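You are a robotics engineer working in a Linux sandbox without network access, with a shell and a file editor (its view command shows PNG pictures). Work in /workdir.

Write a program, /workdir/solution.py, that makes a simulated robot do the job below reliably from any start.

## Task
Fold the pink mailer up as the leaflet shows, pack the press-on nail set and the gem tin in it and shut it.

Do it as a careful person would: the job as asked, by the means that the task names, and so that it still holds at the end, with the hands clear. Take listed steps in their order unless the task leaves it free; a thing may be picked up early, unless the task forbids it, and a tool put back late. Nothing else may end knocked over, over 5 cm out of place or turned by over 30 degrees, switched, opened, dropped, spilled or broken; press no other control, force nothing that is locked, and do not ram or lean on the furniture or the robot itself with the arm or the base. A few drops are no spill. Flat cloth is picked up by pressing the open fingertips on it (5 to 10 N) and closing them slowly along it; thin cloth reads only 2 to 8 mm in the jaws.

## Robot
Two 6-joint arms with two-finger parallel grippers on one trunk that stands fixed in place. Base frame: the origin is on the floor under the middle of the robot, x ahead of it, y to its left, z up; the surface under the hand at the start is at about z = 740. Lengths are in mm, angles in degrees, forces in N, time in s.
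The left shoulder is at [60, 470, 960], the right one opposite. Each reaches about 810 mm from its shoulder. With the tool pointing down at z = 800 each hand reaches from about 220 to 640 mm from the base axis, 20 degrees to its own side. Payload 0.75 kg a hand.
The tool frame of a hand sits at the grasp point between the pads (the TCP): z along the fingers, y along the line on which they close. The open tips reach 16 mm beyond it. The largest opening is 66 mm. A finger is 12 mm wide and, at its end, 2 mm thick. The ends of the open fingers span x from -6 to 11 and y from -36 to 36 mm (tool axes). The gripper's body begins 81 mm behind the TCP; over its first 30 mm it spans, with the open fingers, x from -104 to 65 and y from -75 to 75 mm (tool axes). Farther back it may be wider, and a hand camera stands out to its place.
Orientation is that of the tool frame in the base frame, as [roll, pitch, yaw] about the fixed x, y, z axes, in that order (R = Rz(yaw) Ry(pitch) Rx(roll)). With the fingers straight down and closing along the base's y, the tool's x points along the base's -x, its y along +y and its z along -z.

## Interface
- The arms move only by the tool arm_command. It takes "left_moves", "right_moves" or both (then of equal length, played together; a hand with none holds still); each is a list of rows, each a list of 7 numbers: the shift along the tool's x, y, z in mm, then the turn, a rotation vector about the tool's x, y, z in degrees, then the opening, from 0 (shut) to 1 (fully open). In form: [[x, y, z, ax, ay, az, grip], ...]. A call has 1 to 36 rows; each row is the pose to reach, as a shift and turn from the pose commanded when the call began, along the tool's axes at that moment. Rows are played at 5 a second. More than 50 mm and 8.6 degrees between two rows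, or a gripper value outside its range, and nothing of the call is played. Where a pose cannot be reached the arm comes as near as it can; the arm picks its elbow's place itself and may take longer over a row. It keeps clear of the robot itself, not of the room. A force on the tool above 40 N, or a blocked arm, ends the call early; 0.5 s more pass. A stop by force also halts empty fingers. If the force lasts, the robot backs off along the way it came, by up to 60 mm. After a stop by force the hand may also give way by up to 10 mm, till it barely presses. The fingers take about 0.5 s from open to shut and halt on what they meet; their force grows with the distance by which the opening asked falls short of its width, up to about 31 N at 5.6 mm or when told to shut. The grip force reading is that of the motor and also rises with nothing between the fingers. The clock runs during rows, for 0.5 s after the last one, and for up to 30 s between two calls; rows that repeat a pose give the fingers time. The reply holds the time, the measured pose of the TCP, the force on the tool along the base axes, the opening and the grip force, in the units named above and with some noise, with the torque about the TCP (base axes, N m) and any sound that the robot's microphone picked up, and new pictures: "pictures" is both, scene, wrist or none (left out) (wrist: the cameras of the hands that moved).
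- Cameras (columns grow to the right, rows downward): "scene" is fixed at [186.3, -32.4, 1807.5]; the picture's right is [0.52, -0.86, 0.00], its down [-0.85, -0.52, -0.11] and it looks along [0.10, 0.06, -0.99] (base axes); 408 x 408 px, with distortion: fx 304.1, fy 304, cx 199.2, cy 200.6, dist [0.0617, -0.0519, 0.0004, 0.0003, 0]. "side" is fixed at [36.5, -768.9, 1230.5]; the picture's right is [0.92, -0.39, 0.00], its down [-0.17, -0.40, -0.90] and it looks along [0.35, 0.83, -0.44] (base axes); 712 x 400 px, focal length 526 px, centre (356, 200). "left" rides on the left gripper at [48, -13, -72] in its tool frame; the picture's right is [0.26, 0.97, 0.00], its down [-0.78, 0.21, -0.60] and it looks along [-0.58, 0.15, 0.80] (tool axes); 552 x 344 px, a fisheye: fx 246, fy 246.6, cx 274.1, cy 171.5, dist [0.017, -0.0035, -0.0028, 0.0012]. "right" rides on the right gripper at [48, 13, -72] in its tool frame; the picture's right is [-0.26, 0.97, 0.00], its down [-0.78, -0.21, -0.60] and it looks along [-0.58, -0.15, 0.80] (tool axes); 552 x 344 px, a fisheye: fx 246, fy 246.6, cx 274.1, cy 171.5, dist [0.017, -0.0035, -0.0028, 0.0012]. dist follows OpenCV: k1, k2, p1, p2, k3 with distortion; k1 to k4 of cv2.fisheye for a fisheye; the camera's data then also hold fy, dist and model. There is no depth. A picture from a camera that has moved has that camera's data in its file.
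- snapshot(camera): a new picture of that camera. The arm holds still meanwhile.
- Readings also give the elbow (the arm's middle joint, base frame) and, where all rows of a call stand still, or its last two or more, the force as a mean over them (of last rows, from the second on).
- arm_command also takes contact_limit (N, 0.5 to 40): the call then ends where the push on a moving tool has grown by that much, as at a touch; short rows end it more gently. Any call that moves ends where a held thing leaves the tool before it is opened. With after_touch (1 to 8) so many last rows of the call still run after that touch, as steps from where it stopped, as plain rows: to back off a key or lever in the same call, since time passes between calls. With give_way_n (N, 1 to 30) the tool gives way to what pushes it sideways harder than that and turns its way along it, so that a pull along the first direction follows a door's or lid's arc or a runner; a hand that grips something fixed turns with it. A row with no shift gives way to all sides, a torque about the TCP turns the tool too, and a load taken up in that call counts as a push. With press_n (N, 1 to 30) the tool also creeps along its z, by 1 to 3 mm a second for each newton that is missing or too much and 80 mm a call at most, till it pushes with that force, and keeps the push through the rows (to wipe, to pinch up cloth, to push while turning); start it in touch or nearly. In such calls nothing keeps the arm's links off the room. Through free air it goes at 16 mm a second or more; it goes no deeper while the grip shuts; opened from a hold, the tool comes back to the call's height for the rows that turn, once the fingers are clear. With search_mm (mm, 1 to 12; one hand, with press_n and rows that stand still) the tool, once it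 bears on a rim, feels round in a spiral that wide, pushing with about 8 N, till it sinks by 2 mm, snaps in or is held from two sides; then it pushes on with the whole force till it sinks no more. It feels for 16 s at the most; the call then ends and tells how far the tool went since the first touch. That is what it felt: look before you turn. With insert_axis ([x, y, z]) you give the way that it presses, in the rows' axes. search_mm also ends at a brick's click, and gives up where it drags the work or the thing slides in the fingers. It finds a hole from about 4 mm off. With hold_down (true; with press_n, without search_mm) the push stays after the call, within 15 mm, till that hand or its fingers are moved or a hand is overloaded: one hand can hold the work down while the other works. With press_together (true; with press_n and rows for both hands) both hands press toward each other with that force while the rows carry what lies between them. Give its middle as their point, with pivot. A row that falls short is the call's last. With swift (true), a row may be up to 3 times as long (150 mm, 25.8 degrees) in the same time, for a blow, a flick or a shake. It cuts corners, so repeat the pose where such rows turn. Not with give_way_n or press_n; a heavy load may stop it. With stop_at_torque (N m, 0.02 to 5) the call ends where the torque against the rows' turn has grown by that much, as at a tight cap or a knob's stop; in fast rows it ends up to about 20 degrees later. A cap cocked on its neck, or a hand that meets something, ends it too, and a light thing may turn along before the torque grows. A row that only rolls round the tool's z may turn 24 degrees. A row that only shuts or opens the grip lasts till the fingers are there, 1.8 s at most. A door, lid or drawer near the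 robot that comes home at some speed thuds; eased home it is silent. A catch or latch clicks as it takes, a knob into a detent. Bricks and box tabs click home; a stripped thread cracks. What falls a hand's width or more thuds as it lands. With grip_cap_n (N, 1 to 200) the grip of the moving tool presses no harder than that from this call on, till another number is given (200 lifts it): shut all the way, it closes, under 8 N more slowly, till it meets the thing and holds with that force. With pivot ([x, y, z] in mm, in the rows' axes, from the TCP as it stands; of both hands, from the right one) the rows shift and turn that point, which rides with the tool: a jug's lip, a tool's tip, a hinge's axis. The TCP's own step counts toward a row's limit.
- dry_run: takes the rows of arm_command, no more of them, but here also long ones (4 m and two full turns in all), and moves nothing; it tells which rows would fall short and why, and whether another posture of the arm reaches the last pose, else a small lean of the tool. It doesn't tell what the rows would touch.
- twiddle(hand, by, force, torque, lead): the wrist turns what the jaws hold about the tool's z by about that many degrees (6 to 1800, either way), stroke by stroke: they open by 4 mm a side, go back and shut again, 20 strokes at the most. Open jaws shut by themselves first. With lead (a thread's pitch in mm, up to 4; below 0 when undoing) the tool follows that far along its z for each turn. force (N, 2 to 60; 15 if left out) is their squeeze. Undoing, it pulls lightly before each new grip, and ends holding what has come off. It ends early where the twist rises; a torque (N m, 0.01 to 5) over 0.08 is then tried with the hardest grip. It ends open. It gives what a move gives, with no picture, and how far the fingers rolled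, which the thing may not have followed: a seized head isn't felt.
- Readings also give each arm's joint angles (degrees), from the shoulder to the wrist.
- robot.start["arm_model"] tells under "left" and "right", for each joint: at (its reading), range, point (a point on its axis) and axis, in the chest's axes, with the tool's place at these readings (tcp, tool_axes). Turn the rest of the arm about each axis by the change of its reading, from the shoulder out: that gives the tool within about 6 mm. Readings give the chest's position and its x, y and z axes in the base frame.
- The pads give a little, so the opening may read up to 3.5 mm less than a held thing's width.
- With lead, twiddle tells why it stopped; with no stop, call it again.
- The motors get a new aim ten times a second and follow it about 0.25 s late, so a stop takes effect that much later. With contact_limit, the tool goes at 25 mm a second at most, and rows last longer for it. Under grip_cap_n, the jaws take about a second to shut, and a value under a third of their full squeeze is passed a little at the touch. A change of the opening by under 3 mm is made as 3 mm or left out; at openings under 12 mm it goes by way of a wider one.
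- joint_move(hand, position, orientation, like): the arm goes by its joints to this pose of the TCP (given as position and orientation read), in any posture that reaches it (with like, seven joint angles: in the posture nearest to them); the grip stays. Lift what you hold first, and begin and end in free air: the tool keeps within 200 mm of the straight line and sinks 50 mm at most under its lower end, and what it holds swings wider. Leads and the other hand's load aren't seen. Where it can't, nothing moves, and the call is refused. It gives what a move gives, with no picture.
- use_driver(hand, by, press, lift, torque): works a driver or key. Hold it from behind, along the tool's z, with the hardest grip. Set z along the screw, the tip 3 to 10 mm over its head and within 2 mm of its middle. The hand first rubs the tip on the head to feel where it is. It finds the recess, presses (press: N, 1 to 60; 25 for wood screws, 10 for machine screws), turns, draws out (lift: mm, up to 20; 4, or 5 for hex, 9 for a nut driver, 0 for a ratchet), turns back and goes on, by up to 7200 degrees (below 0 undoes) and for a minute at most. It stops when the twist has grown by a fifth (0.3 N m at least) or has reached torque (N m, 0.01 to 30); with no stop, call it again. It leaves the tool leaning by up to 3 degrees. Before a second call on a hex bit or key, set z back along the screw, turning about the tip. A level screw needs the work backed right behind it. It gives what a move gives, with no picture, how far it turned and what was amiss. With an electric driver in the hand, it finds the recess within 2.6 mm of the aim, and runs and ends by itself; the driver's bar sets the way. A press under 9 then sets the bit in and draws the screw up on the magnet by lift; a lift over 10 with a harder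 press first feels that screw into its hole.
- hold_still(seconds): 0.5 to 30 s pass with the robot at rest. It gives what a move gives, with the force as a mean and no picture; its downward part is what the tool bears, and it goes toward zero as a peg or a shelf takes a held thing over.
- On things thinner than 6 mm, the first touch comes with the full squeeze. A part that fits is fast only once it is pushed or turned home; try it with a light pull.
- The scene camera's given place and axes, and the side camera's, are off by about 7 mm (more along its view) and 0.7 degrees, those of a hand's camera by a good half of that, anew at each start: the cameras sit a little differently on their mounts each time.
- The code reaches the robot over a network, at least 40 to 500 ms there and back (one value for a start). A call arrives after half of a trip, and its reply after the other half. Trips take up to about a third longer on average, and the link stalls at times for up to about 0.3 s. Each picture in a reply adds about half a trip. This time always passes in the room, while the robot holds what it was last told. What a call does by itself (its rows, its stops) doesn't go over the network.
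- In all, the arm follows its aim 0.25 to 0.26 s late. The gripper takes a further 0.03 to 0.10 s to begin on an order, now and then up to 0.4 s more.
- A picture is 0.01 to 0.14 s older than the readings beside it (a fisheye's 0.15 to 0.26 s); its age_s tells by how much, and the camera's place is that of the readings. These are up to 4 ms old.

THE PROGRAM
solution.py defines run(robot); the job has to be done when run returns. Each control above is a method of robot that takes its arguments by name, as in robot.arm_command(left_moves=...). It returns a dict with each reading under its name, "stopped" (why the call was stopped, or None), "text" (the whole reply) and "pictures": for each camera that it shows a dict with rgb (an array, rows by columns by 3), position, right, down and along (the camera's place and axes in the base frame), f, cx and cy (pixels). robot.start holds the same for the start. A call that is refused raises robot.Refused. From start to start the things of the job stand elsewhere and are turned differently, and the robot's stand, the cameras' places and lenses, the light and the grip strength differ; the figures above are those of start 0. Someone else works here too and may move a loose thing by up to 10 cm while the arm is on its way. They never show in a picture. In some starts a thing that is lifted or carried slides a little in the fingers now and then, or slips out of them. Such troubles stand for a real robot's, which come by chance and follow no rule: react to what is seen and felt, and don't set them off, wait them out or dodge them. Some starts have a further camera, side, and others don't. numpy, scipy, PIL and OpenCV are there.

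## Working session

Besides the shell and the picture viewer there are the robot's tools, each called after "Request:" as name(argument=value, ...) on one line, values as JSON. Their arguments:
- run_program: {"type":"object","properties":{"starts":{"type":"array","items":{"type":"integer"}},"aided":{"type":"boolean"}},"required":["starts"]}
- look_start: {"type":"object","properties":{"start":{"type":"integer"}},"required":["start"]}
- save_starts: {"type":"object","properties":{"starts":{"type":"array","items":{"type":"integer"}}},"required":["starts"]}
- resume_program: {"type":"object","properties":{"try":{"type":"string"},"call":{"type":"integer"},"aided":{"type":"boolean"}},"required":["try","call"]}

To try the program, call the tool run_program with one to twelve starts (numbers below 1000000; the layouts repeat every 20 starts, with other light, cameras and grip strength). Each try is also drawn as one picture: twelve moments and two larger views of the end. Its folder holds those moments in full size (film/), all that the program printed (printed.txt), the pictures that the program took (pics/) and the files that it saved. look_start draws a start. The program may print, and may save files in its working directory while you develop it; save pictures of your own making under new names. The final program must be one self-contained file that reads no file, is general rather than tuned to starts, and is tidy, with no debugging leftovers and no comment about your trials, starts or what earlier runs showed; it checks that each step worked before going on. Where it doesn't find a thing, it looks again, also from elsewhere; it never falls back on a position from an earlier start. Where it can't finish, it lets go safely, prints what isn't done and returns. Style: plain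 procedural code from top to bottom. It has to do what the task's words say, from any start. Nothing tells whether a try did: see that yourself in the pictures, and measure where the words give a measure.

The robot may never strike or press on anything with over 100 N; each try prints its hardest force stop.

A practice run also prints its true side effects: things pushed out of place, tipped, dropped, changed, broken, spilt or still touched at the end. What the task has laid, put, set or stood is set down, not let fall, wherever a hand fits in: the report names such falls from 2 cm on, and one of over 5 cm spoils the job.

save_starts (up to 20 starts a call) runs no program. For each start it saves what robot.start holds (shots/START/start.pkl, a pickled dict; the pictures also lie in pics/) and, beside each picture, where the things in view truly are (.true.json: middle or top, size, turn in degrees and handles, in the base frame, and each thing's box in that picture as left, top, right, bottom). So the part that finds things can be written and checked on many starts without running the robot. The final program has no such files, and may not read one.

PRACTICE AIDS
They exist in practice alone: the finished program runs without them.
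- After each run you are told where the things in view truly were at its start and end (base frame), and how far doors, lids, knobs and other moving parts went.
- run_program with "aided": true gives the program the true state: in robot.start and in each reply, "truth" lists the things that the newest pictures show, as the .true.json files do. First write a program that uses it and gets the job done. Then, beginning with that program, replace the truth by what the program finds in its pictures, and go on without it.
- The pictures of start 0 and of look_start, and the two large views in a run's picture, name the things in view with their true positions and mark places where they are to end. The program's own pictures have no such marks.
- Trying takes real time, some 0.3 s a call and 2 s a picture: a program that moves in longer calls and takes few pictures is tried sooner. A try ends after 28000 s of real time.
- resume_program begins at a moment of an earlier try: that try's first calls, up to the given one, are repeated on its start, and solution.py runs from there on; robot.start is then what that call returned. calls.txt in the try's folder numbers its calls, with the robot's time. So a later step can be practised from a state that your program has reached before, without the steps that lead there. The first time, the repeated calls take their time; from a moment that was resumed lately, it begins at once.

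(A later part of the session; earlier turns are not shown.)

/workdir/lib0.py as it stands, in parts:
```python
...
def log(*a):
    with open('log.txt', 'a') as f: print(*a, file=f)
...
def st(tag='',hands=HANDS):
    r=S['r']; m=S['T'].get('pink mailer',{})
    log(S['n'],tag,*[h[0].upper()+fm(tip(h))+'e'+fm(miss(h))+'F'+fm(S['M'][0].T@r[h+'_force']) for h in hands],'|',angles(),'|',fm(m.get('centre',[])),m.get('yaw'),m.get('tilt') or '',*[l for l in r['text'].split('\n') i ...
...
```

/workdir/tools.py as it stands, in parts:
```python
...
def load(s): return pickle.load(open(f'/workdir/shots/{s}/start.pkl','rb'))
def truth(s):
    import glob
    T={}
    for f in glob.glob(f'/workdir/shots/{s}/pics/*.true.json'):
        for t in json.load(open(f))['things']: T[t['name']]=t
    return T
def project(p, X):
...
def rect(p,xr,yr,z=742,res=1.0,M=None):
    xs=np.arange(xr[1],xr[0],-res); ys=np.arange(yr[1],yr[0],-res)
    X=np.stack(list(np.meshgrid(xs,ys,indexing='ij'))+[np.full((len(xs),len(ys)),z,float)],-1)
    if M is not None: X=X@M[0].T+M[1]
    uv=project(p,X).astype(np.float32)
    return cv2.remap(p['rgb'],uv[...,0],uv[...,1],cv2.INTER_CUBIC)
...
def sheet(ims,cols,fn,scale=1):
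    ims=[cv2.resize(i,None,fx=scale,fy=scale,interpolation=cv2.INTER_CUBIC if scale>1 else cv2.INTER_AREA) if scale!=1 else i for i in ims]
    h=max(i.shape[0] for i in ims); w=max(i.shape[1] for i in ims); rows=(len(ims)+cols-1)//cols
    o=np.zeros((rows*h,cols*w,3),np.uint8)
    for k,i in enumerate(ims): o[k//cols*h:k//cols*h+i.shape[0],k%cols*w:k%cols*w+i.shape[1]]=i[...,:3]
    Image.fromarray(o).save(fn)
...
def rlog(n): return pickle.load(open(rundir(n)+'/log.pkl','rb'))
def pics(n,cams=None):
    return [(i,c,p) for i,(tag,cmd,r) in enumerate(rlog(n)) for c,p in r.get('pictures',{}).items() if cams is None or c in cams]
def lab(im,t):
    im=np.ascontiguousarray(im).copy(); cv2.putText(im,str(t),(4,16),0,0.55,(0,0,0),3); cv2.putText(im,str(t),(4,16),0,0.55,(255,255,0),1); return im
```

```bash
cd /workdir && for n in 029 031 032; do echo "## $n"; awk '/^def main/{p=1} /^def run/{p=0} p' runs/$n*/solution.py | head -9 | cut -c1-240; done; grep -v WARN runs/032*/log.txt | head -5 | cut -c1-200; for n in 038 040 041 042 045; do echo "# $n"; cat runs/$n*/log.txt | grep -v WARN | sed -e 's/low=90 lwt=94 liw=85//; s/row=90 rwt=94 riw=85//' | cut -c1-175; done
```

```text
## 029
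def main(robot):
    init(robot); setM(347,48,8.2)
    drag(382,-18,-11); drag(380,-15,-10)
    go(right=[W((60,-160,60),tilted(90,15),1)])
    hold('left',-25,15,Ry(-15)@tilted(-90,22,180),F=24,z=110); sync(); st('hold'); h='right'
    z0=pick_edge(h,lambda a,out,P,dz: bwall(h,a,out,P,z=dz),6.5); see('edge')
    against(h,[bwall(h,a,0,6.5,z=z0) for a in (3,5,8,12,16,20,25,30,35,40,45)],10); see('b45')
    against(h,[bwall(h,52,-5,3,1),bwall(h,60,-12,0,1),bwall(h,75,-20,0,1),bwall(h,90,-20,0,1),bwall(h,105,-20,0,1)],12); see('b105',h,'scene','side')
    go(right=[bwall(h,a,-20) for a in (90,75,60)]+[bwall(h,48,25)],step=15); see('rest')
## 031
def main(robot):
    init(robot,(29,34)); h='left'; sync()
    def e(z,out=0,P=0,U=0): return W((-51.5-np.sqrt(59.5**2-z*z)-out,26,z),Ry(-5)@lean(h,90,0,-90),1,1,F=(P,0,U))
    go(**{h: over(h, e(15,7), 30)}, step=40, astep=8)
    go(**{h: [e(-1,7)]}, step=4); z0=tip(h)[2]; P=12
    against(h,[dict(e(z0-0.5,0,P),n=7),dict(e(z0+3,0,P,3),n=8),dict(e(z0+10,0,P,3),n=7)],k=0.5); see('z10',h,h=h)
    against(h,[dict(e(z0+18,0,9,2),n=6)],k=0.5); see('z18',h,h=h)
    against(h,[dict(e(z0+30,0,6,1),n=5)],k=0.5); see('z30',h,h=h)
    if ang('front wall')<20: return
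## 032
def main(robot):
    init(robot,(29,34)); unhold('right')
    hold('right',78,-30,lean('right',90,28,0),F=22); sync(); st('hold'); h='left'; P=8
    go(**{h: over(h, lever(h,0,7,0,14), 30)}, step=40, astep=8)
    go(**{h: [lever(h,0,7,0,-2)]}, step=4); z0=tip(h)[2]-1
    against(h,[dict(lever(h,0,0,P,z0-0.5),n=6),dict(lever(h,0,0,P,z0+4,2),n=9),dict(lever(h,5,0,P,z0,2),n=5)],k=0.5); see('l5',h=h)
    against(h,[lever(h,a,0,P,z0,1.5) for a in range(8,30,3)],9,k=0.5); see('l29',h=h)
    against(h,[lever(h,a,0,P,z0,1.5) for a in range(32,51,3)],9,k=0.5); see('l50',h,'side',h=h)
    against(h,[lever(h,44,0,2),lever(h,36,0,0),lever(h,28,20)],12,k=0.5); see('left',h=h)
39 hold L(-49 79 85)e(-1 3 0)F(2 -3 -3) R(81 -35 3)e(5 -2 -1)F(-5 -8 23) |  | (381 -13 742) -96.0 
45 l5 L(-109 30 12)e(1 0 -3)F(-3 -6 -7) | bw=3 | (382 -13 745) -96.0 3
48 l29 L(-73 43 74)e(18 14 -5)F(-0 -2 -5) |  | (381 -13 742) -96.0 
51 l50 L(-39 41 122)e(15 12 -3)F(-8 8 -0) |  | (381 -13 742) -96.0 
54 left L(-110 32 84)e(-0 2 -3)F(8 -10 -4) |  | (381 -13 742) -96.0 
# 038
152 front ear 30 R(-45 -118 31)e(4 -1 1)F(-3 -3 -0) | fw=92 bw=78 lfe=-39 lbe=-32 rfe=24 rbe=89 | (388 -4 742) -96.0 
154 front ear 110 R(-16 -80 36)e(4 -2 0)F(-4 -6 5) | fw=86 bw=78 lfe=-39 lbe=-32 rfe=104 rbe=89 | (388 -4 742) -96.0 
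156 front ear 165 R(-38 -53 32)e(3 -2 1)F(-3 -5 3) | fw=80 bw=78 lfe=-39 lbe=-32 rfe=160 rbe=89 | (388 -4 742) -96.0 
161 left R(-13 -149 72)e(3 -3 2)F(4 4 -7) | fw=80 bw=78 lfe=-39 lbe=-32 rfe=89 rbe=89 | (388 -4 742) -96.0 
165 hold L(-19 135 128)e(0 -0 4)F(2 -1 -4) R(-18 -138 4)e(4 -2 0)F(-5 -5 26) | fw=80 bw=78 lfe=-39 lbe=-32 rfe=89 rbe=89 | (388 -4 742) -96.0 
170 back ear 30 L(45 114 28)e(-4 -2 -3)F(9 -1 -6) | fw=80 bw=68 l=-2 lfe=-39 lbe=26 rfe=89 rbe=89 | (388 -4 742) -96.0 
172 back ear 110 L(20 79 35)e(-1 2 -2)F(5 -1 -6) | fw=80 bw=84 l=-2 lfe=-39 lbe=101 rfe=89 rbe=89 | (388 -4 742) -96.0 
174 back ear 165 L(43 51 33)e(1 1 0)F(-6 5 5) | fw=80 bw=69 l=-2 lfe=-39 lbe=156 rfe=89 rbe=89 | (388 -4 742) -96.0 
179 left L(15 145 68)e(-1 -1 -1)F(6 -2 -7) | fw=80 bw=69 l=-2 lfe=-39 lbe=86 rfe=89 rbe=89 | (388 -4 742) -96.0 
183 front ear 30 L(-50 115 34)e(-1 -3 4)F(-6 0 3) | fw=91 bw=69 l=-2 lfe=17 lbe=86 rfe=89 rbe=89 | (388 -4 742) -96.0 
185 front ear 110 L(-19 78 37)e(1 0 2)F(-6 5 4) | fw=86 bw=69 l=-2 lfe=103 lbe=86 rfe=89 rbe=89 | (388 -4 742) -96.0 
187 front ear 165 L(-42 50 34)e(-1 -1 2)F(-7 4 4) | fw=74 bw=69 l=-2 lfe=163 lbe=86 rfe=89 rbe=89 | (388 -4 742) -96.0 
192 left L(-18 144 70)e(-2 -2 0)F(6 -3 -6) | fw=74 bw=69 l=-2 lfe=91 lbe=86 rfe=89 rbe=89 | (388 -4 742) -96.0 
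# 040
198 b104 L(21 60 166)e(2 3 -3)F(13 -5 -5) | fw=74 bw=69 l=13 lfe=91 lbe=86 rfe=89 rbe=89 | (387 -3 742) -95.0 
201 back L(90 158 163)e(-4 0 -4)F(12 -2 -4) | fw=74 bw=91 l=2 lfe=91 lbe=86 rfe=89 rbe=89 | (387 -3 742) -95.0 
206 f96 L(-52 41 45)e(-4 -0 -2)F(4 -9 -3) | fw=93 bw=91 l=2 lfe=91 lbe=86 rfe=89 rbe=89 | (387 -3 742) -96.0 
209 front L(-72 39 114)e(-1 1 -3)F(0 -1 -6) | fw=93 bw=91 l=2 lfe=91 lbe=86 rfe=89 rbe=89 | (388 -3 742) -96.0 
214 hold L(-72 35 118)e(0 1 1)F(3 -2 -4) R(2 -39 5)e(4 -5 1)F(-2 -3 26) | fw=93 bw=90 l=2 lfe=91 lbe=86 rfe=89 rbe=89 | (390 1 741) -95.0 
down [-26.  218.3   0.1]
edge [-25.1 210.8  -0.2]
up [-25.3 210.7   4.3]
221 lifted L(-29 176 78)e(-6 -7 -1)F(2 2 -5) | fw=93 bw=90 l=2 low=29 lwt=17 liw=12 lfe=91 lbe=86 rfe=89 rbe=89 | (390 2 741) -95.0 
223 left L(-26 214 16)e(-2 -2 1)F(0 -2 4) | fw=93 bw=90 l=2 low=8 lwt=4 lfe=91 lbe=86 rfe=89 rbe=89 | (390 2 741) -95.0 
226 raised L(-13 97 109)e(-1 0 1)F(-6 8 1) | fw=93 bw=90 l=2 low=78 lwt=12 liw=7 lfe=91 lbe=86 rfe=89 rbe=89 | (390 2 741) -95.0 
228 rest L(-25 194 131)e(-2 0 0)F(-0 -1 -5) | fw=93 bw=90 l=2 low=78 lwt=6 lfe=91 lbe=86 rfe=89 rbe=89 | (390 2 741) -95.0 
230 free L(-24 193 132)e(-1 0 1)F(0 -2 -4) R(1 -42 130)e(3 -8 -4)F(1 -1 -4) | fw=93 bw=90 l=2 low=38 lwt=6 lfe=91 lbe=86 rfe=89 rbe=89 | (390 2 741) -95.0 
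235 on R(8 -70 60)e(6 -2 3)F(-5 -4 11) | fw=93 bw=86 l=2 low=38 lwt=6 lfe=91 lbe=86 rfe=89 rbe=95 | (390 2 742) -95.0 
240 a90 L(-4 96 99)e(-2 -0 1)F(-6 8 2) | fw=93 bw=86 l=2 low=81 lwt=11 liw=6 lfe=91 lbe=88 rfe=89 rbe=97 | (391 1 742) -95.0 
243 b60 L(-3 50 87)e(-1 -1 2)F(-6 7 3) | fw=93 bw=86 l=2 low=90 lwt=47 liw=14 lfe=91 lbe=90 rfe=89 rbe=98 | (389 0 741) -94.0 
246 b130 L(-2 50 42)e(0 -2 4)F(-6 7 5) | fw=91 bw=86 l=2 low=88 lwt=91 liw=36 lfe=91 lbe=89 rfe=89 rbe=99 | (389 0 742) -94.0 
249 b170 L(0 69 35)e(2 -4 10)F(-6 6 9) | fw=91 bw=87 l=2 low=89 lwt=98 liw=63 lfe=90 lbe=89 rfe=89 rbe=101 | (390 -1 741) -94.0 
250 p L(1 69 35)e(3 -4 10)F(-5 6 12) R(10 -69 59)e(7 -2 3)F(-2 -1 11) | fw=91 bw=87 l=2 low=89 lwt=97 liw=63 lfe=89 lbe=89 rfe=89 rbe=101 | (390 -1 741) -94.0 
253 pinch 18.0 17.4 L(1 69 35)e(3 -4 10)F(-5 6 12) | fw=91 bw=87 l=2 low=89 lwt=97 liw=64 lfe=89 lbe=89 rfe=89 rbe=101 | (390 -1 741) -94.0 
# 041
248 low L(2 50 13)e(-0 -2 3)F(-6 6 4) | fw=91 bw=86 l=2 low=89 lwt=98 liw=52 lfe=89 lbe=90 rfe=89 rbe=99 | (389 0 742) -94.0 
249 g30 31.0 0.3 L(2 59 10)e(0 -1 -0)F(6 -6 -2) | fw=91 bw=86 l=2 low=89 lwt=98 liw=62 lfe=89 lbe=90 rfe=89 rbe=100 | (389 -1 742) -94.0 
250  L(2 59 10)e(0 -1 -0)F(6 -6 -2) | fw=91 bw=86 l=2 low=89 lwt=98 liw=62 lfe=89 lbe=89 rfe=89 rbe=100 | (389 -1 742) -94.0 
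left tool 251
252 g22 21.2 4.8 L(2 67 10)e(-0 -2 -0)F(5 -7 -5) | fw=91 bw=87 l=2 low=89 lwt=82 liw=86 lfe=89 lbe=89 rfe=89 rbe=100 | (389 0 741) -94.0 
253  L(2 67 10)e(-0 -2 -0)F(5 -7 -5) | fw=91 bw=87 l=2 low=89 lwt=82 liw=86 lfe=89 lbe=89 rfe=89 rbe=100 | (389 0 741) -94.0 
254 g16 17.1 4.9 L(2 71 10)e(-0 -3 -0)F(8 -11 -0) | fw=91 bw=87 l=2 low=89 lwt=75 liw=97 lfe=89 lbe=89 rfe=89 rbe=100 | (389 0 741) -93.0 
255  L(2 71 10)e(-0 -3 -0)F(8 -11 -0) | fw=91 bw=87 l=2 low=89 lwt=75 liw=97 lfe=89 lbe=89 rfe=89 rbe=101 | (389 0 741) -93.0 
left tool 256
257 g11 11.0 1.3 L(1 78 9)e(-1 -1 -1)F(6 -9 -5) | fw=91 bw=87 l=2 low=90 lwt=70 liw=108 lfe=90 lbe=90 rfe=89 rbe=96 | (389 2 741) -94.0 
258  L(1 78 9)e(-1 -1 -1)F(6 -9 -5) | fw=91 bw=87 l=2 low=90 lwt=70 liw=108 lfe=90 lbe=90 rfe=89 rbe=96 | (389 2 741) -94.0 
259 g7 8.7 13.5 L(2 81 9)e(0 -1 -1)F(7 -11 -1) | fw=91 bw=87 l=2 low=90 lwt=71 liw=109 lfe=90 lbe=90 rfe=89 rbe=94 | (389 3 742) -94.0 
260  L(2 81 9)e(0 -1 -1)F(7 -11 -1) | fw=91 bw=87 l=2 low=90 lwt=71 liw=109 lfe=90 lbe=90 rfe=89 rbe=94 | (389 3 742) -94.0 
261 open L(2 81 10)e(0 3 -0)F(-3 2 -2) R(7 -67 60)e(5 0 3)F(-0 -0 10) | fw=91 bw=88 l=2 low=90 lwt=77 liw=103 lfe=90 lbe=90 rfe=89 rbe=94 | (390 3 742) -94.0 
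262  L(2 81 10)e(0 3 -0)F(-3 2 -2) | fw=91 bw=88 l=2 low=90 lwt=77 liw=103 lfe=90 lbe=90 rfe=89 rbe=94 | (390 3 742) -94.0 
263 open L(1 71 10)e(-1 1 -0)F(-0 1 -2) R(7 -67 60)e(5 0 3)F(-0 0 10) | fw=91 bw=88 l=2 low=90 lwt=77 liw=102 lfe=90 lbe=90 rfe=89 rbe=94 | (390 3 742) -94.0 
266  L(1 71 10)e(-1 1 -0)F(-0 1 -2) | fw=91 bw=88 l=2 low=90 lwt=77 liw=102 lfe=90 lbe=90 rfe=89 rbe=94 | (390 3 742) -94.0 
# 042
269 free L(4 72 90)e(1 0 -0)F(-1 -1 -5) R(1 -110 126)e(-0 -2 -1)F(5 5 -6) | fw=91 bw=88 low=90 lwt=78 liw=101 lfe=90 lbe=90 rfe=89 rbe=89 | (390 3 741) -94.0 
272 hold L(-0 29 4)e(-0 1 0)F(1 0 18) R(-0 -111 127)e(-1 -3 -0)F(4 3 -5) | fw=91 bw=88 low=90 lwt=78 liw=101 lfe=90 lbe=90 rfe=89 rbe=89 | (390 3 741) -94.0 
down [ -26.5 -221.2    1. ]
edge [ -25.4 -211.2    1. ]
up [ -26.  -211.     5.5]
278 lifted R(-27 -177 79)e(-3 5 -1)F(0 -1 -6) | fw=91 bw=88 low=90 lwt=78 liw=101 lfe=90 lbe=90 row=30 rwt=16 riw=12 rfe=89 rbe=89 | (390 3 741) -94.0 
280 left R(-23 -217 17)e(1 -1 2)F(1 2 4) | fw=91 bw=88 low=90 lwt=78 liw=101 lfe=90 lbe=90 row=9 rwt=4 rfe=89 rbe=89 | (390 3 741) -94.0 
283 raised R(-12 -98 108)e(-0 -2 0)F(-4 -10 -0) | fw=91 bw=88 low=90 lwt=78 liw=101 lfe=90 lbe=90 row=79 rwt=10 riw=6 rfe=89 rbe=89 | (390 3 741) -94.0 
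285 rest R(-25 -197 131)e(-2 -3 0)F(-1 1 -5) | fw=91 bw=88 low=90 lwt=78 liw=101 lfe=90 lbe=90 row=79 rwt=5 rfe=89 rbe=89 | (390 3 741) -94.0 
287 free L(-0 30 131)e(-0 2 -3)F(0 0 -5) R(-24 -198 132)e(-1 -3 1)F(-1 1 -4) | fw=91 bw=88 low=90 lwt=78 liw=101 lfe=90 lbe=90 row=79 rwt=5 rfe=89 rbe=89 | (390 4 741) -94.0 
291 on L(2 66 64)e(-0 -2 2)F(-6 2 12) | fw=91 bw=89  lfe=90 lbe=90 row=79 rwt=5 rfe=89 rbe=89 | (390 4 742) -94.0  heard: click
295 a90 R(-2 -98 98)e(0 -2 0)F(-5 -9 2) | fw=91 bw=89  lfe=90 lbe=90 row=83 rwt=9 riw=5 rfe=89 rbe=89 | (390 4 742) -94.0 
297 low R(3 -51 12)e(1 0 2)F(-0 -1 6) | fw=91 bw=89  lfe=90 lbe=90 row=89 rwt=98 riw=52 rfe=89 rbe=90 | (390 4 742) -94.0 
299 pinch 8.7 8.9 R(3 -82 8)e(1 1 -2)F(7 12 -6) | fw=91 bw=89  lfe=90 lbe=90 row=90 rwt=73 riw=107 rfe=90 rbe=90 | (390 4 742) -95.0 
302 out R(3 -75 86)e(0 -3 -4)F(-0 1 -5) | fw=91 bw=89  lfe=90 lbe=90 row=90 rwt=78 riw=101 rfe=90 rbe=90 | (390 4 741) -95.0 
306 on R(2 -67 63)e(-0 0 1)F(-6 -4 14) | fw=91 bw=89  lfe=90 lbe=90  rfe=90 rbe=90 | (390 4 741) -95.0  heard: click
311 done R(1 -128 132)e(-2 -1 -0)F(5 5 -5) | fw=91 bw=89  lfe=90 lbe=90  rfe=89 rbe=89 | (391 4 741) -95.0 
SOUND 289 heard: click
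SOUND 304 heard: click
# 045
350 t40 L(29 -17 185)e(-3 5 -9)F(7 -4 -1) R(52 -47 123)e(0 1 -1)F(-6 -3 1) | fw=91 bw=90 l=6 tf=40  lfe=89 lbe=89  rfe=90 rbe=89 | (396 8 741) -92.0 
353 t70 L(15 -17 177)e(2 5 -2)F(-5 11 2) R(51 -46 123)e(-1 2 -1)F(-6 -3 2) | fw=90 bw=91 l=7 tf=57  lfe=89 lbe=89  rfe=90 rbe=89 | (397 8 742) -92.0 
356 t105 L(18 -15 153)e(6 7 -1)F(-3 4 5) R(51 -46 123)e(-0 2 -1)F(-1 -2 2) | fw=90 bw=91 l=2 tf=108  lfe=89 lbe=89  rfe=90 rbe=89 | (395 10 741) -94.0 
359 t135 L(22 -20 137)e(2 2 3)F(-8 6 4) R(52 -47 123)e(1 1 -1)F(2 -1 1) | fw=90 bw=91 tf=134  lfe=89 lbe=89  rfe=90 rbe=89 | (395 10 741) -95.0 
362 rest L(-6 -7 225)e(-1 2 -3)F(7 -12 -1) | fw=90 bw=91 tf=74  lfe=89 lbe=90  rfe=90 rbe=89 | (394 11 741) -95.0 
368 held L(-9 157 228)e(-2 4 -0)F(4 -5 -1) R(-15 -70 65)e(-1 1 2)F(-3 -6 23) | fw=90 bw=90 tf=74  lfe=89 lbe=90  rfe=90 rbe=89 | (394 11 741) -95.0 
373 w40 5.8 L(25 107 105)e(-6 -4 -1)F(8 -1 -8) R(-14 -69 66)e(0 3 2)F(-6 -6 25) | fw=90 bw=90 l=6 tf=74  lfe=89 lbe=90 llw=42  rfe=90 rbe=90 | (392 13 742) -93.0 
376 w70 52.8 L(7 91 106)e(-5 -6 1)F(-2 2 -6) R(-13 -68 65)e(1 3 2)F(-0 -5 23) | fw=90 bw=90 l=6 tf=74  lfe=89 lbe=90 llw=78  rfe=90 rbe=90 | (392 13 741) -93.0 
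379 w120 39.7 L(16 59 109)e(-1 -2 3)F(-10 4 3) R(-13 -68 66)e(1 3 2)F(-3 -4 23) | fw=90 bw=90 tf=74  lfe=89 lbe=89 llw=124  rfe=90 rbe=90 | (392 13 741) -93.0 
382 w158 20.3 L(34 43 107)e(-1 0 1)F(-8 6 3) R(-13 -68 66)e(1 3 2)F(-1 -0 21) | fw=90 bw=89 tf=74  lfe=89 lbe=89 llw=159  rfe=90 rbe=90 | (392 13 741) -93.0 
385 rest L(-30 164 150)e(-2 -2 2)F(6 -5 -6) | fw=90 bw=89 tf=74  lfe=89 lbe=89 llw=87  rfe=90 rbe=90 | (392 13 741) -93.0 
389 held L(-13 69 67)e(1 -3 3)F(-3 5 24) R(-16 -161 105)e(-2 -1 1)F(4 4 -6) | fw=90 bw=89 tf=74  lfe=89 lbe=90 llw=87  rfe=90 rbe=89 | (394 10 741) -95.0 
394 w40 5.8 L(-13 69 67)e(1 -3 3)F(-7 8 23) R(26 -108 105)e(-5 3 -1)F(7 3 -6) | fw=90 bw=89 tf=74  lfe=90 lbe=90 llw=87  rfe=89 rbe=89 rlw=48 | (394 9 741) -95.0 
397 w70 52.2 L(-13 68 66)e(1 -4 2)F(-5 7 25) R(6 -90 108)e(-7 6 2)F(-2 -1 -4) | fw=90 bw=89 tf=74  lfe=90 lbe=90 llw=87  rfe=89 rbe=89 rlw=32 | (393 9 741) -95.0 
400 w120 39.1 L(-13 68 66)e(1 -4 3)F(-7 7 23) R(18 -61 107)e(1 -0 1)F(-6 -5 3) | fw=90 bw=89 l=2 tf=74  lfe=90 lbe=90 llw=87  rfe=89 rbe=89 rlw=32 | (394 9 741) -95.0 
403 w158 20.3 L(-13 68 66)e(1 -4 3)F(-8 4 24) R(36 -44 104)e(1 -2 -1)F(-6 -7 3) | fw=90 bw=90 l=2 tf=74  lfe=90 lbe=90 llw=87  rfe=89 rbe=89 rlw=31 | (394 9 741) -95.0 
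406 rest R(-29 -168 149)e(-1 -1 1)F(3 6 -5) | fw=90 bw=90 l=2 tf=74  lfe=90 lbe=90 llw=87  rfe=89 rbe=89 rlw=31 | (394 9 741) -95.0 
```

```bash
cd /workdir && python -c "
from tools import *
ims=[]
for s in (13,2,11,17):
    P=load(s)['pictures']; print(s,list(P),[k for k in truth(s) if 'mailer' not in k])
    ims.append(lab(rect(P['scene'],(450,1000),(-500,500),740,1.8),s))
for s in (13,2,11,17):
    P=load(s)['pictures']
    if 'side' in P: ims.append(lab(cv2.resize(P['side']['rgb'],(556,312)),s))
sheet(ims[:6],2,'v/a.png')
"
```

```text
13 ['scene', 'right', 'left', 'side'] ['press-on nail set', 'gem tin', 'purple towel']
2 ['scene', 'right', 'left', 'side'] ['press-on nail set', 'gem tin']
11 ['scene', 'right', 'left', 'side'] ['press-on nail set', 'gem tin']
17 ['scene', 'right', 'left', 'side'] ['press-on nail set', 'gem tin']
```

View /workdir/v/a.png

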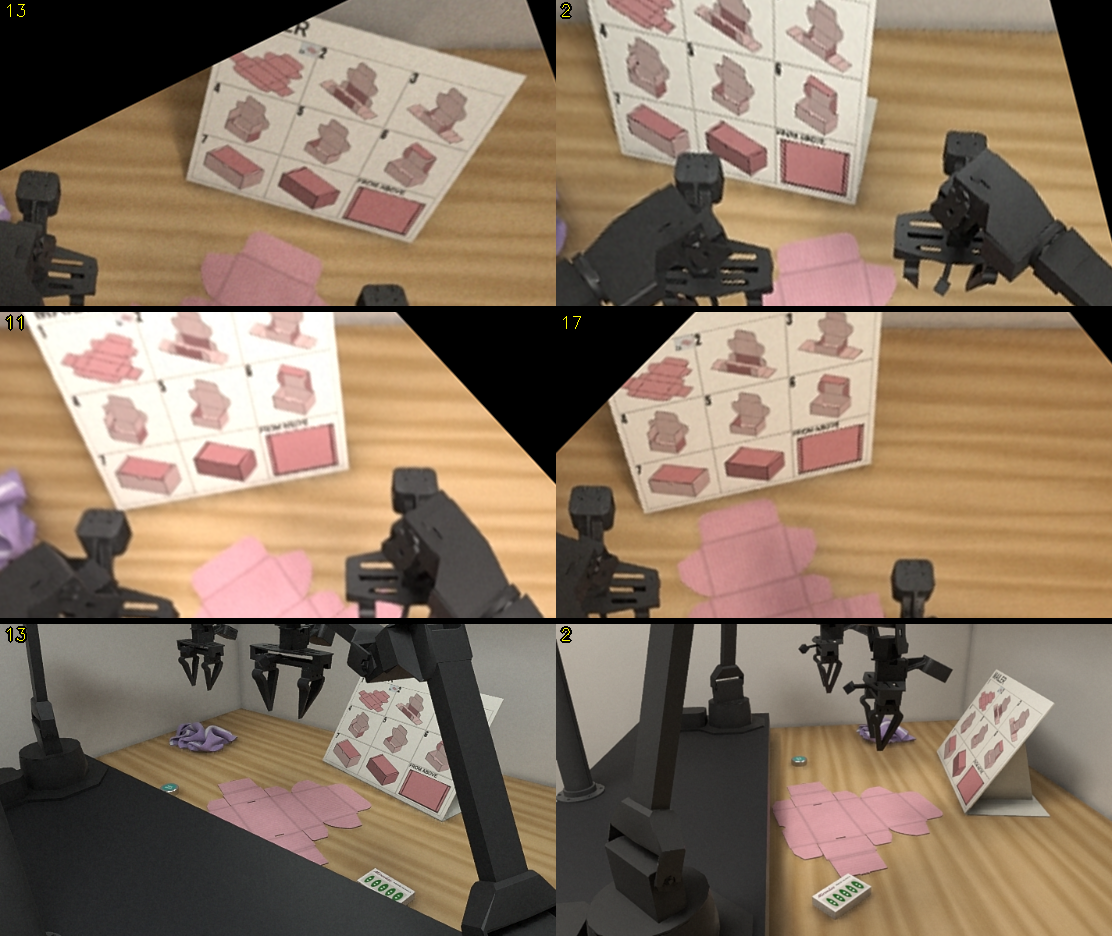

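```bash
cd /workdir && cat > q1.py <<'E'
from tools import *
np.set_printoptions(precision=0,suppress=True,linewidth=200)
ims=[]
for s in range(20):
    p=load(s)['pictures']['scene']; im=rect(p,(100,900),(-600,600),740,2); f=cv2.GaussianBlur(im.astype(np.float32),(0,0),1)+4
    a,b=np.log(f[...,0]/f[...,1]),np.log(f[...,2]/f[...,1]); L=f.mean(-1); ref=(slice(170,300),slice(100,500)); m=(L[ref]>80); m&=b[ref]<np.percentile(b[ref][m],20)+0.08
    a=a-np.median(a[ref][m]); b=b-np.median(b[ref][m]); Lt=np.median(L[ref][m])
    w=((a-0.286*b<-0.13)&(L>0.85*Lt)).astype(np.uint8); w[200:]=0; w[:30]=0
    w=cv2.morphologyEx(w,cv2.MORPH_CLOSE,np.ones((7,7))); n,l,st,_=cv2.connectedComponentsWithStats(w); w=l==1+st[1:,4].argmax()
    h=cv2.convexHull(np.argwhere(w)[:,::-1].copy()); hm=cv2.fillPoly(np.zeros(w.shape,np.uint8),[h],1)
    foot=[900-2*np.flatnonzero(hm[:,(600-y)//2]).max() if hm[:,(600-y)//2].any() else 999 for y in range(400,-301,-100)]
    # stand edge at z=833
    im2=rect(p,(100,260),(-300,300),833,1).astype(float).mean(-1); pr=np.percentile(im2,70,axis=1); e=260-np.argmin(np.diff(pr))
    print(s,truth(s)['pink mailer']['centre'][:2],foot,'stand',e,p['position'], 'chest',load(s)['chest position'])
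E
python q1.py
```

```text
0 [415.0, 143.0] [999, np.int64(732), np.int64(720), np.int64(726), np.int64(732), np.int64(738), 999, 999] stand 203 [ 186.  -32. 1808.] chest [-0.0, 0.1, 960.2]
1 [404.0, 8.0] [999, 999, np.int64(782), np.int64(758), np.int64(734), np.int64(710), 999, 999] stand 205 [ 149. -118. 1775.] chest [0.1, -0.2, 960.1]
2 [307.0, -19.0] [np.int64(796), np.int64(704), np.int64(682), np.int64(662), np.int64(640), 999, 999, 999] stand 176 [  -8.  -49. 1788.] chest [0.0, 0.2, 960.0]
3 [353.0, 129.0] [np.int64(818), np.int64(690), np.int64(696), np.int64(702), np.int64(708), 999, 999, 999] stand 210 [ 284.  -50. 1828.] chest [-0.0, -0.1, 960.0]
4 [322.0, 29.0] [999, 999, np.int64(704), np.int64(694), np.int64(712), np.int64(728), np.int64(746), 999] stand 171 [  88.  -46. 1765.] chest [-0.1, -0.1, 959.9]
5 [382.0, -37.0] [999, 999, 999, np.int64(726), np.int64(732), np.int64(738), np.int64(744), 999] stand 215 [ 247. -257. 1789.] chest [-0.0, -0.0, 960.0]
6 [394.0, 128.0] [999, 999, 999, np.int64(722), np.int64(708), np.int64(694), np.int64(682), np.int64(774)] stand 213 [ 264.   75. 1852.] chest [0.0, -0.0, 960.1]
7 [437.0, 182.0] [np.int64(748), np.int64(758), np.int64(766), np.int64(776), np.int64(786), 999, 999, 999] stand 238 [ 363. -259. 1755.] chest [0.2, 0.2, 960.2]
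8 [395.0, -107.0] [999, 999, 999, np.int64(748), np.int64(744), np.int64(740), np.int64(738), np.int64(798)] stand 226 [ 257.  -59. 1838.] chest [-0.1, -0.0, 960.0]
9 [345.0, 79.0] [np.int64(778), np.int64(724), np.int64(710), np.int64(698), np.int64(684), 999, 999, 999] stand 176 [-108.  151. 2087.] chest [0.2, -0.1, 959.9]
10 [386.0, 30.0] [999, 999, np.int64(804), np.int64(778), np.int64(752), np.int64(726), 999, 999] stand 193 [ -62.  115. 2079.] chest [0.1, -0.1, 959.7]
11 [355.0, -54.0] [999, np.int64(664), np.int64(658), np.int64(676), np.int64(694), np.int64(712), 999, 999] stand 171 [ 113. -150. 1761.] chest [-0.0, -0.0, 959.8]
12 [371.0, 172.0] [999, 999, np.int64(766), np.int64(754), np.int64(740), np.int64(726), 999, 999] stand 223 [ 140.   96. 2163.] chest [0.0, 0.1, 960.0]
13 [343.0, 93.0] [999, 999, 999, np.int64(658), np.int64(630), np.int64(602), np.int64(574), np.int64(648)] stand 218 [ 232.  249. 1823.] chest [-0.1, -0.1, 959.9]
14 [386.0, 74.0] [999, np.int64(740), np.int64(748), np.int64(756), np.int64(766), np.int64(776), 999, 999] stand 229 [ 304. -115. 1809.] chest [-0.0, 0.1, 960.1]
15 [355.0, -55.0] [999, 999, 999, np.int64(746), np.int64(730), np.int64(722), np.int64(714), np.int64(704)] stand 178 [ 174. -220. 1798.] chest [-0.0, -0.1, 960.0]
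16 [375.0, 3.0] [999, 999, np.int64(706), np.int64(714), np.int64(724), np.int64(732), 999, 999] stand 168 [ 129.   56. 1809.] chest [0.1, 0.0, 960.0]
17 [406.0, 109.0] [np.int64(814), np.int64(646), np.int64(668), np.int64(690), np.int64(712), 999, 999, 999] stand 198 [ 225.  144. 1802.] chest [0.1, 0.1, 960.0]
18 [347.0, 48.0] [999, 999, np.int64(688), np.int64(694), np.int64(698), np.int64(702), 999, 999] stand 168 [  21. -104. 1740.] chest [-0.1, -0.3, 960.2]
19 [415.0, 125.0] [np.int64(734), np.int64(722), np.int64(710), np.int64(698), np.int64(772), 999, 999, 999] stand 196 [ 220.   72. 1848.] chest [0.1, -0.1, 959.9]
```

```bash
cd /workdir && python -c "
from tools import *
ims=[]
for s in (1,7,10,12,14,18):
    P=load(s)['pictures']
    im=rect(P['scene'],(0,300),(-300,300),833,1.5); im=np.clip(255*(im/255.)**0.6,0,255).astype(np.uint8); im[int((300-184)/1.5),::4]=(255,0,0)
    ims.append(lab(im,s))
for s in (1,7,10,12,14,18):
    P=load(s)['pictures']
    if 'side' in P: ims.append(lab(cv2.resize(P['side']['rgb'],(400,225)),s))
sheet(ims,3,'v/a.png')
"
```

```text
(no output)
```

View /workdir/v/a.png

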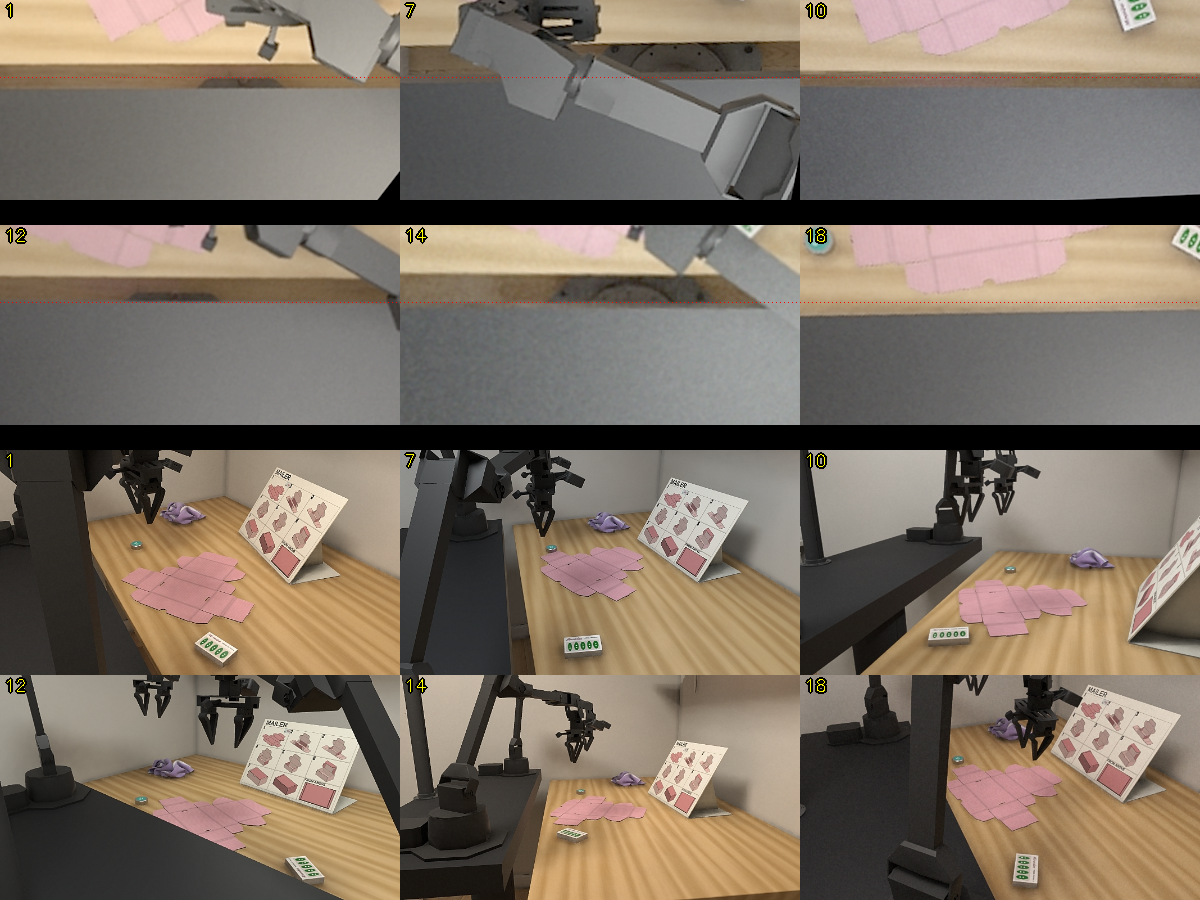

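```bash
cd /workdir && python -c "
from tools import *
np.set_printoptions(precision=2,suppress=True,linewidth=200)
L=rlog(43); ims=[]
for i,c,p in pics(43,('left','right')):
    n=L[i][1]['n']
    if n<331: ims.append(lab(p['rgb'],n))
ims=[ims[k] for k in (0,1,2,4,5,6)]
sheet(ims,3,'v/a.png')
for s in (3,6,11,16,15):
    T=truth(s); p=load(s)['pictures']['scene']
    f=p['rgb'].astype(np.float32)+4; a,b=np.log(f[...,0]/f[...,1]),np.log(f[...,2]/f[...,1]); u,v=project(p,[500,-250,740]).astype(int); a-=a[v,u]; b-=b[v,u]
    for k in ('gem tin','press-on nail set'):
        u,v=project(p,np.array(T[k]['centre'])+[0,0,8]).astype(int); A=a[v-9:v+10,u-9:u+10].ravel(); B=b[v-9:v+10,u-9:u+10].ravel(); o=np.argsort(A)[[0,10,30,60,100]]; print(s,k[:3],A[o],B[o])
print(T['gem tin'],T['press-on nail set'])
"
```

```text
Traceback (most recent call last):
  File "<string>", line 8, in <module>
    ims=[ims[k] for k in (0,1,2,4,5,6)]
         ~~~^^^
IndexError: list index out of range
```

View /workdir/v/a.png

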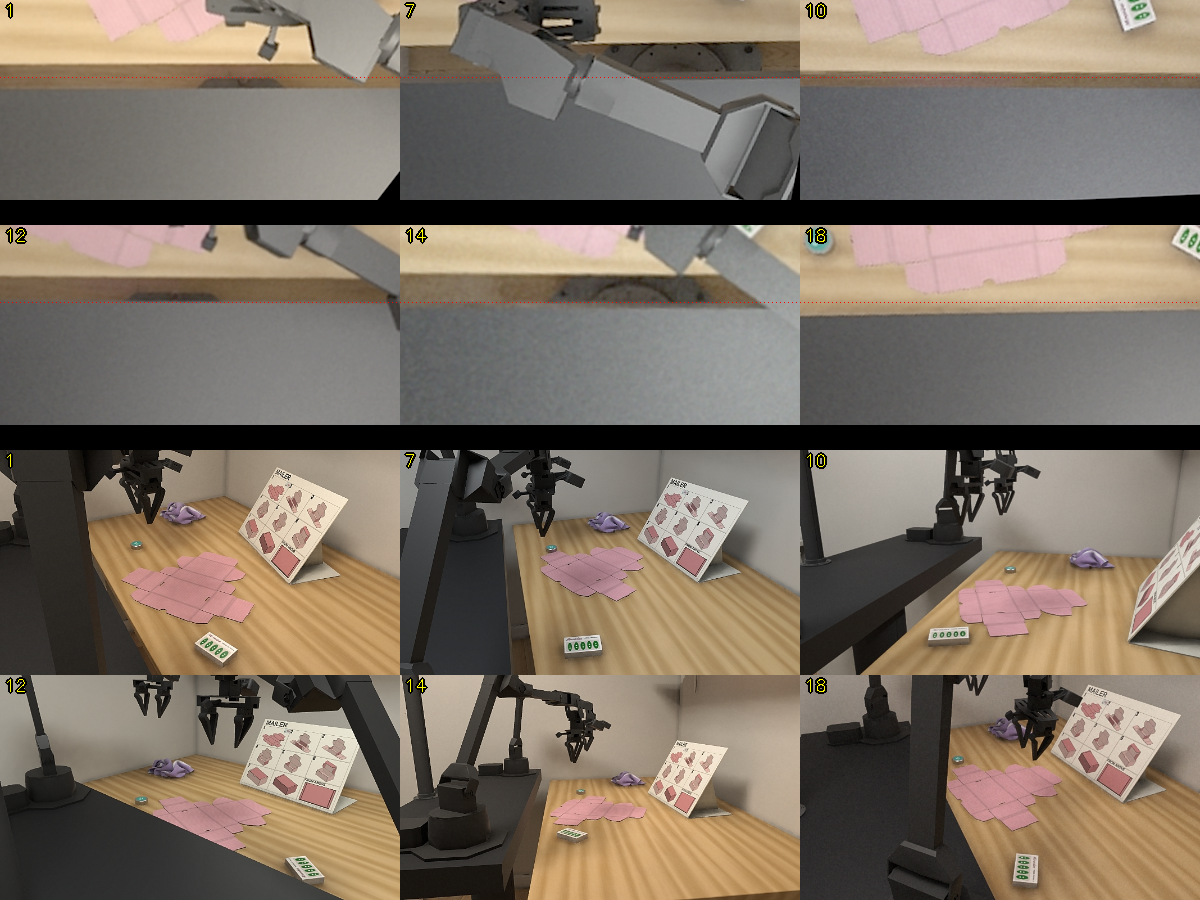

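```bash
cd /workdir && python -c "
from tools import *
np.set_printoptions(precision=2,suppress=True,linewidth=200)
L=rlog(43); ims=[]
for i,c,p in pics(43,('left','right')):
    n=L[i][1]['n']
    if n<331: ims.append(lab(p['rgb'],n))
sheet([ims[k] for k in (0,1,2,4)],2,'v/a.png')
for s in (3,6,11,16,15):
    T=truth(s); p=load(s)['pictures']['scene']
    f=p['rgb'].astype(np.float32)+4; a,b=np.log(f[...,0]/f[...,1]),np.log(f[...,2]/f[...,1]); u,v=project(p,[560,-250,740]).astype(int); a-=a[v,u]; b-=b[v,u]
    for k in ('gem tin','press-on nail set'):
        u,v=project(p,np.array(T[k]['centre'])+[0,0,8]).astype(int); A=a[v-9:v+10,u-9:u+10].ravel(); B=b[v-9:v+10,u-9:u+10].ravel(); o=np.argsort(A)[[0,10,30,60,100]]; print(s,k[:3],A[o],B[o])
print(T['gem tin'],T['press-on nail set'])
"
```

```text
3 gem [-1.14 -1.03 -0.93 -0.72 -0.43] [0.25 0.26 0.29 0.28 0.27]
3 pre [-0.91 -0.8  -0.63 -0.44 -0.29] [-0.38 -0.31 -0.06  0.    0.19]
6 gem [-1.31 -1.18 -1.05 -0.9  -0.66] [0.29 0.27 0.29 0.29 0.3 ]
6 pre [-1.05 -0.79 -0.64 -0.51 -0.34] [-0.42 -0.19 -0.13 -0.05  0.17]
11 gem [-0.83 -0.72 -0.61 -0.46 -0.13] [-0.03 -0.02 -0.02 -0.02 -0.04]
11 pre [-0.73 -0.52 -0.41 -0.32 -0.21] [-0.62 -0.39 -0.37 -0.28 -0.16]
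16 gem [-1.09 -1.01 -0.92 -0.74 -0.48] [0.26 0.27 0.28 0.27 0.3 ]
16 pre [-0.24 -0.23 -0.23 -0.23 -0.22] [0.37 0.38 0.38 0.38 0.39]
15 gem [-0.92 -0.8  -0.68 -0.44 -0.08] [ 0.06  0.07  0.08  0.08 -0.03]
15 pre [-0.76 -0.65 -0.5  -0.39 -0.24] [-0.61 -0.43 -0.29 -0.26 -0.03]
{'name': 'gem tin', 'centre': [324.0, 247.0, 748.0], 'size': [48.0, 48.0, 17.0], 'yaw': -60.0, 'tilt': 0, 'foot_top_z': [740.0, 757.0], 'box': [392, 78, 428, 116]} {'name': 'press-on nail set', 'centre': [301.0, -394.0, 748.0], 'size': [88.0, 54.0, 17.0], 'yaw': -100.0, 'tilt': 0, 'foot_top_z': [740.0, 757.0], 'box': [10, -19, 77, 62]}
```

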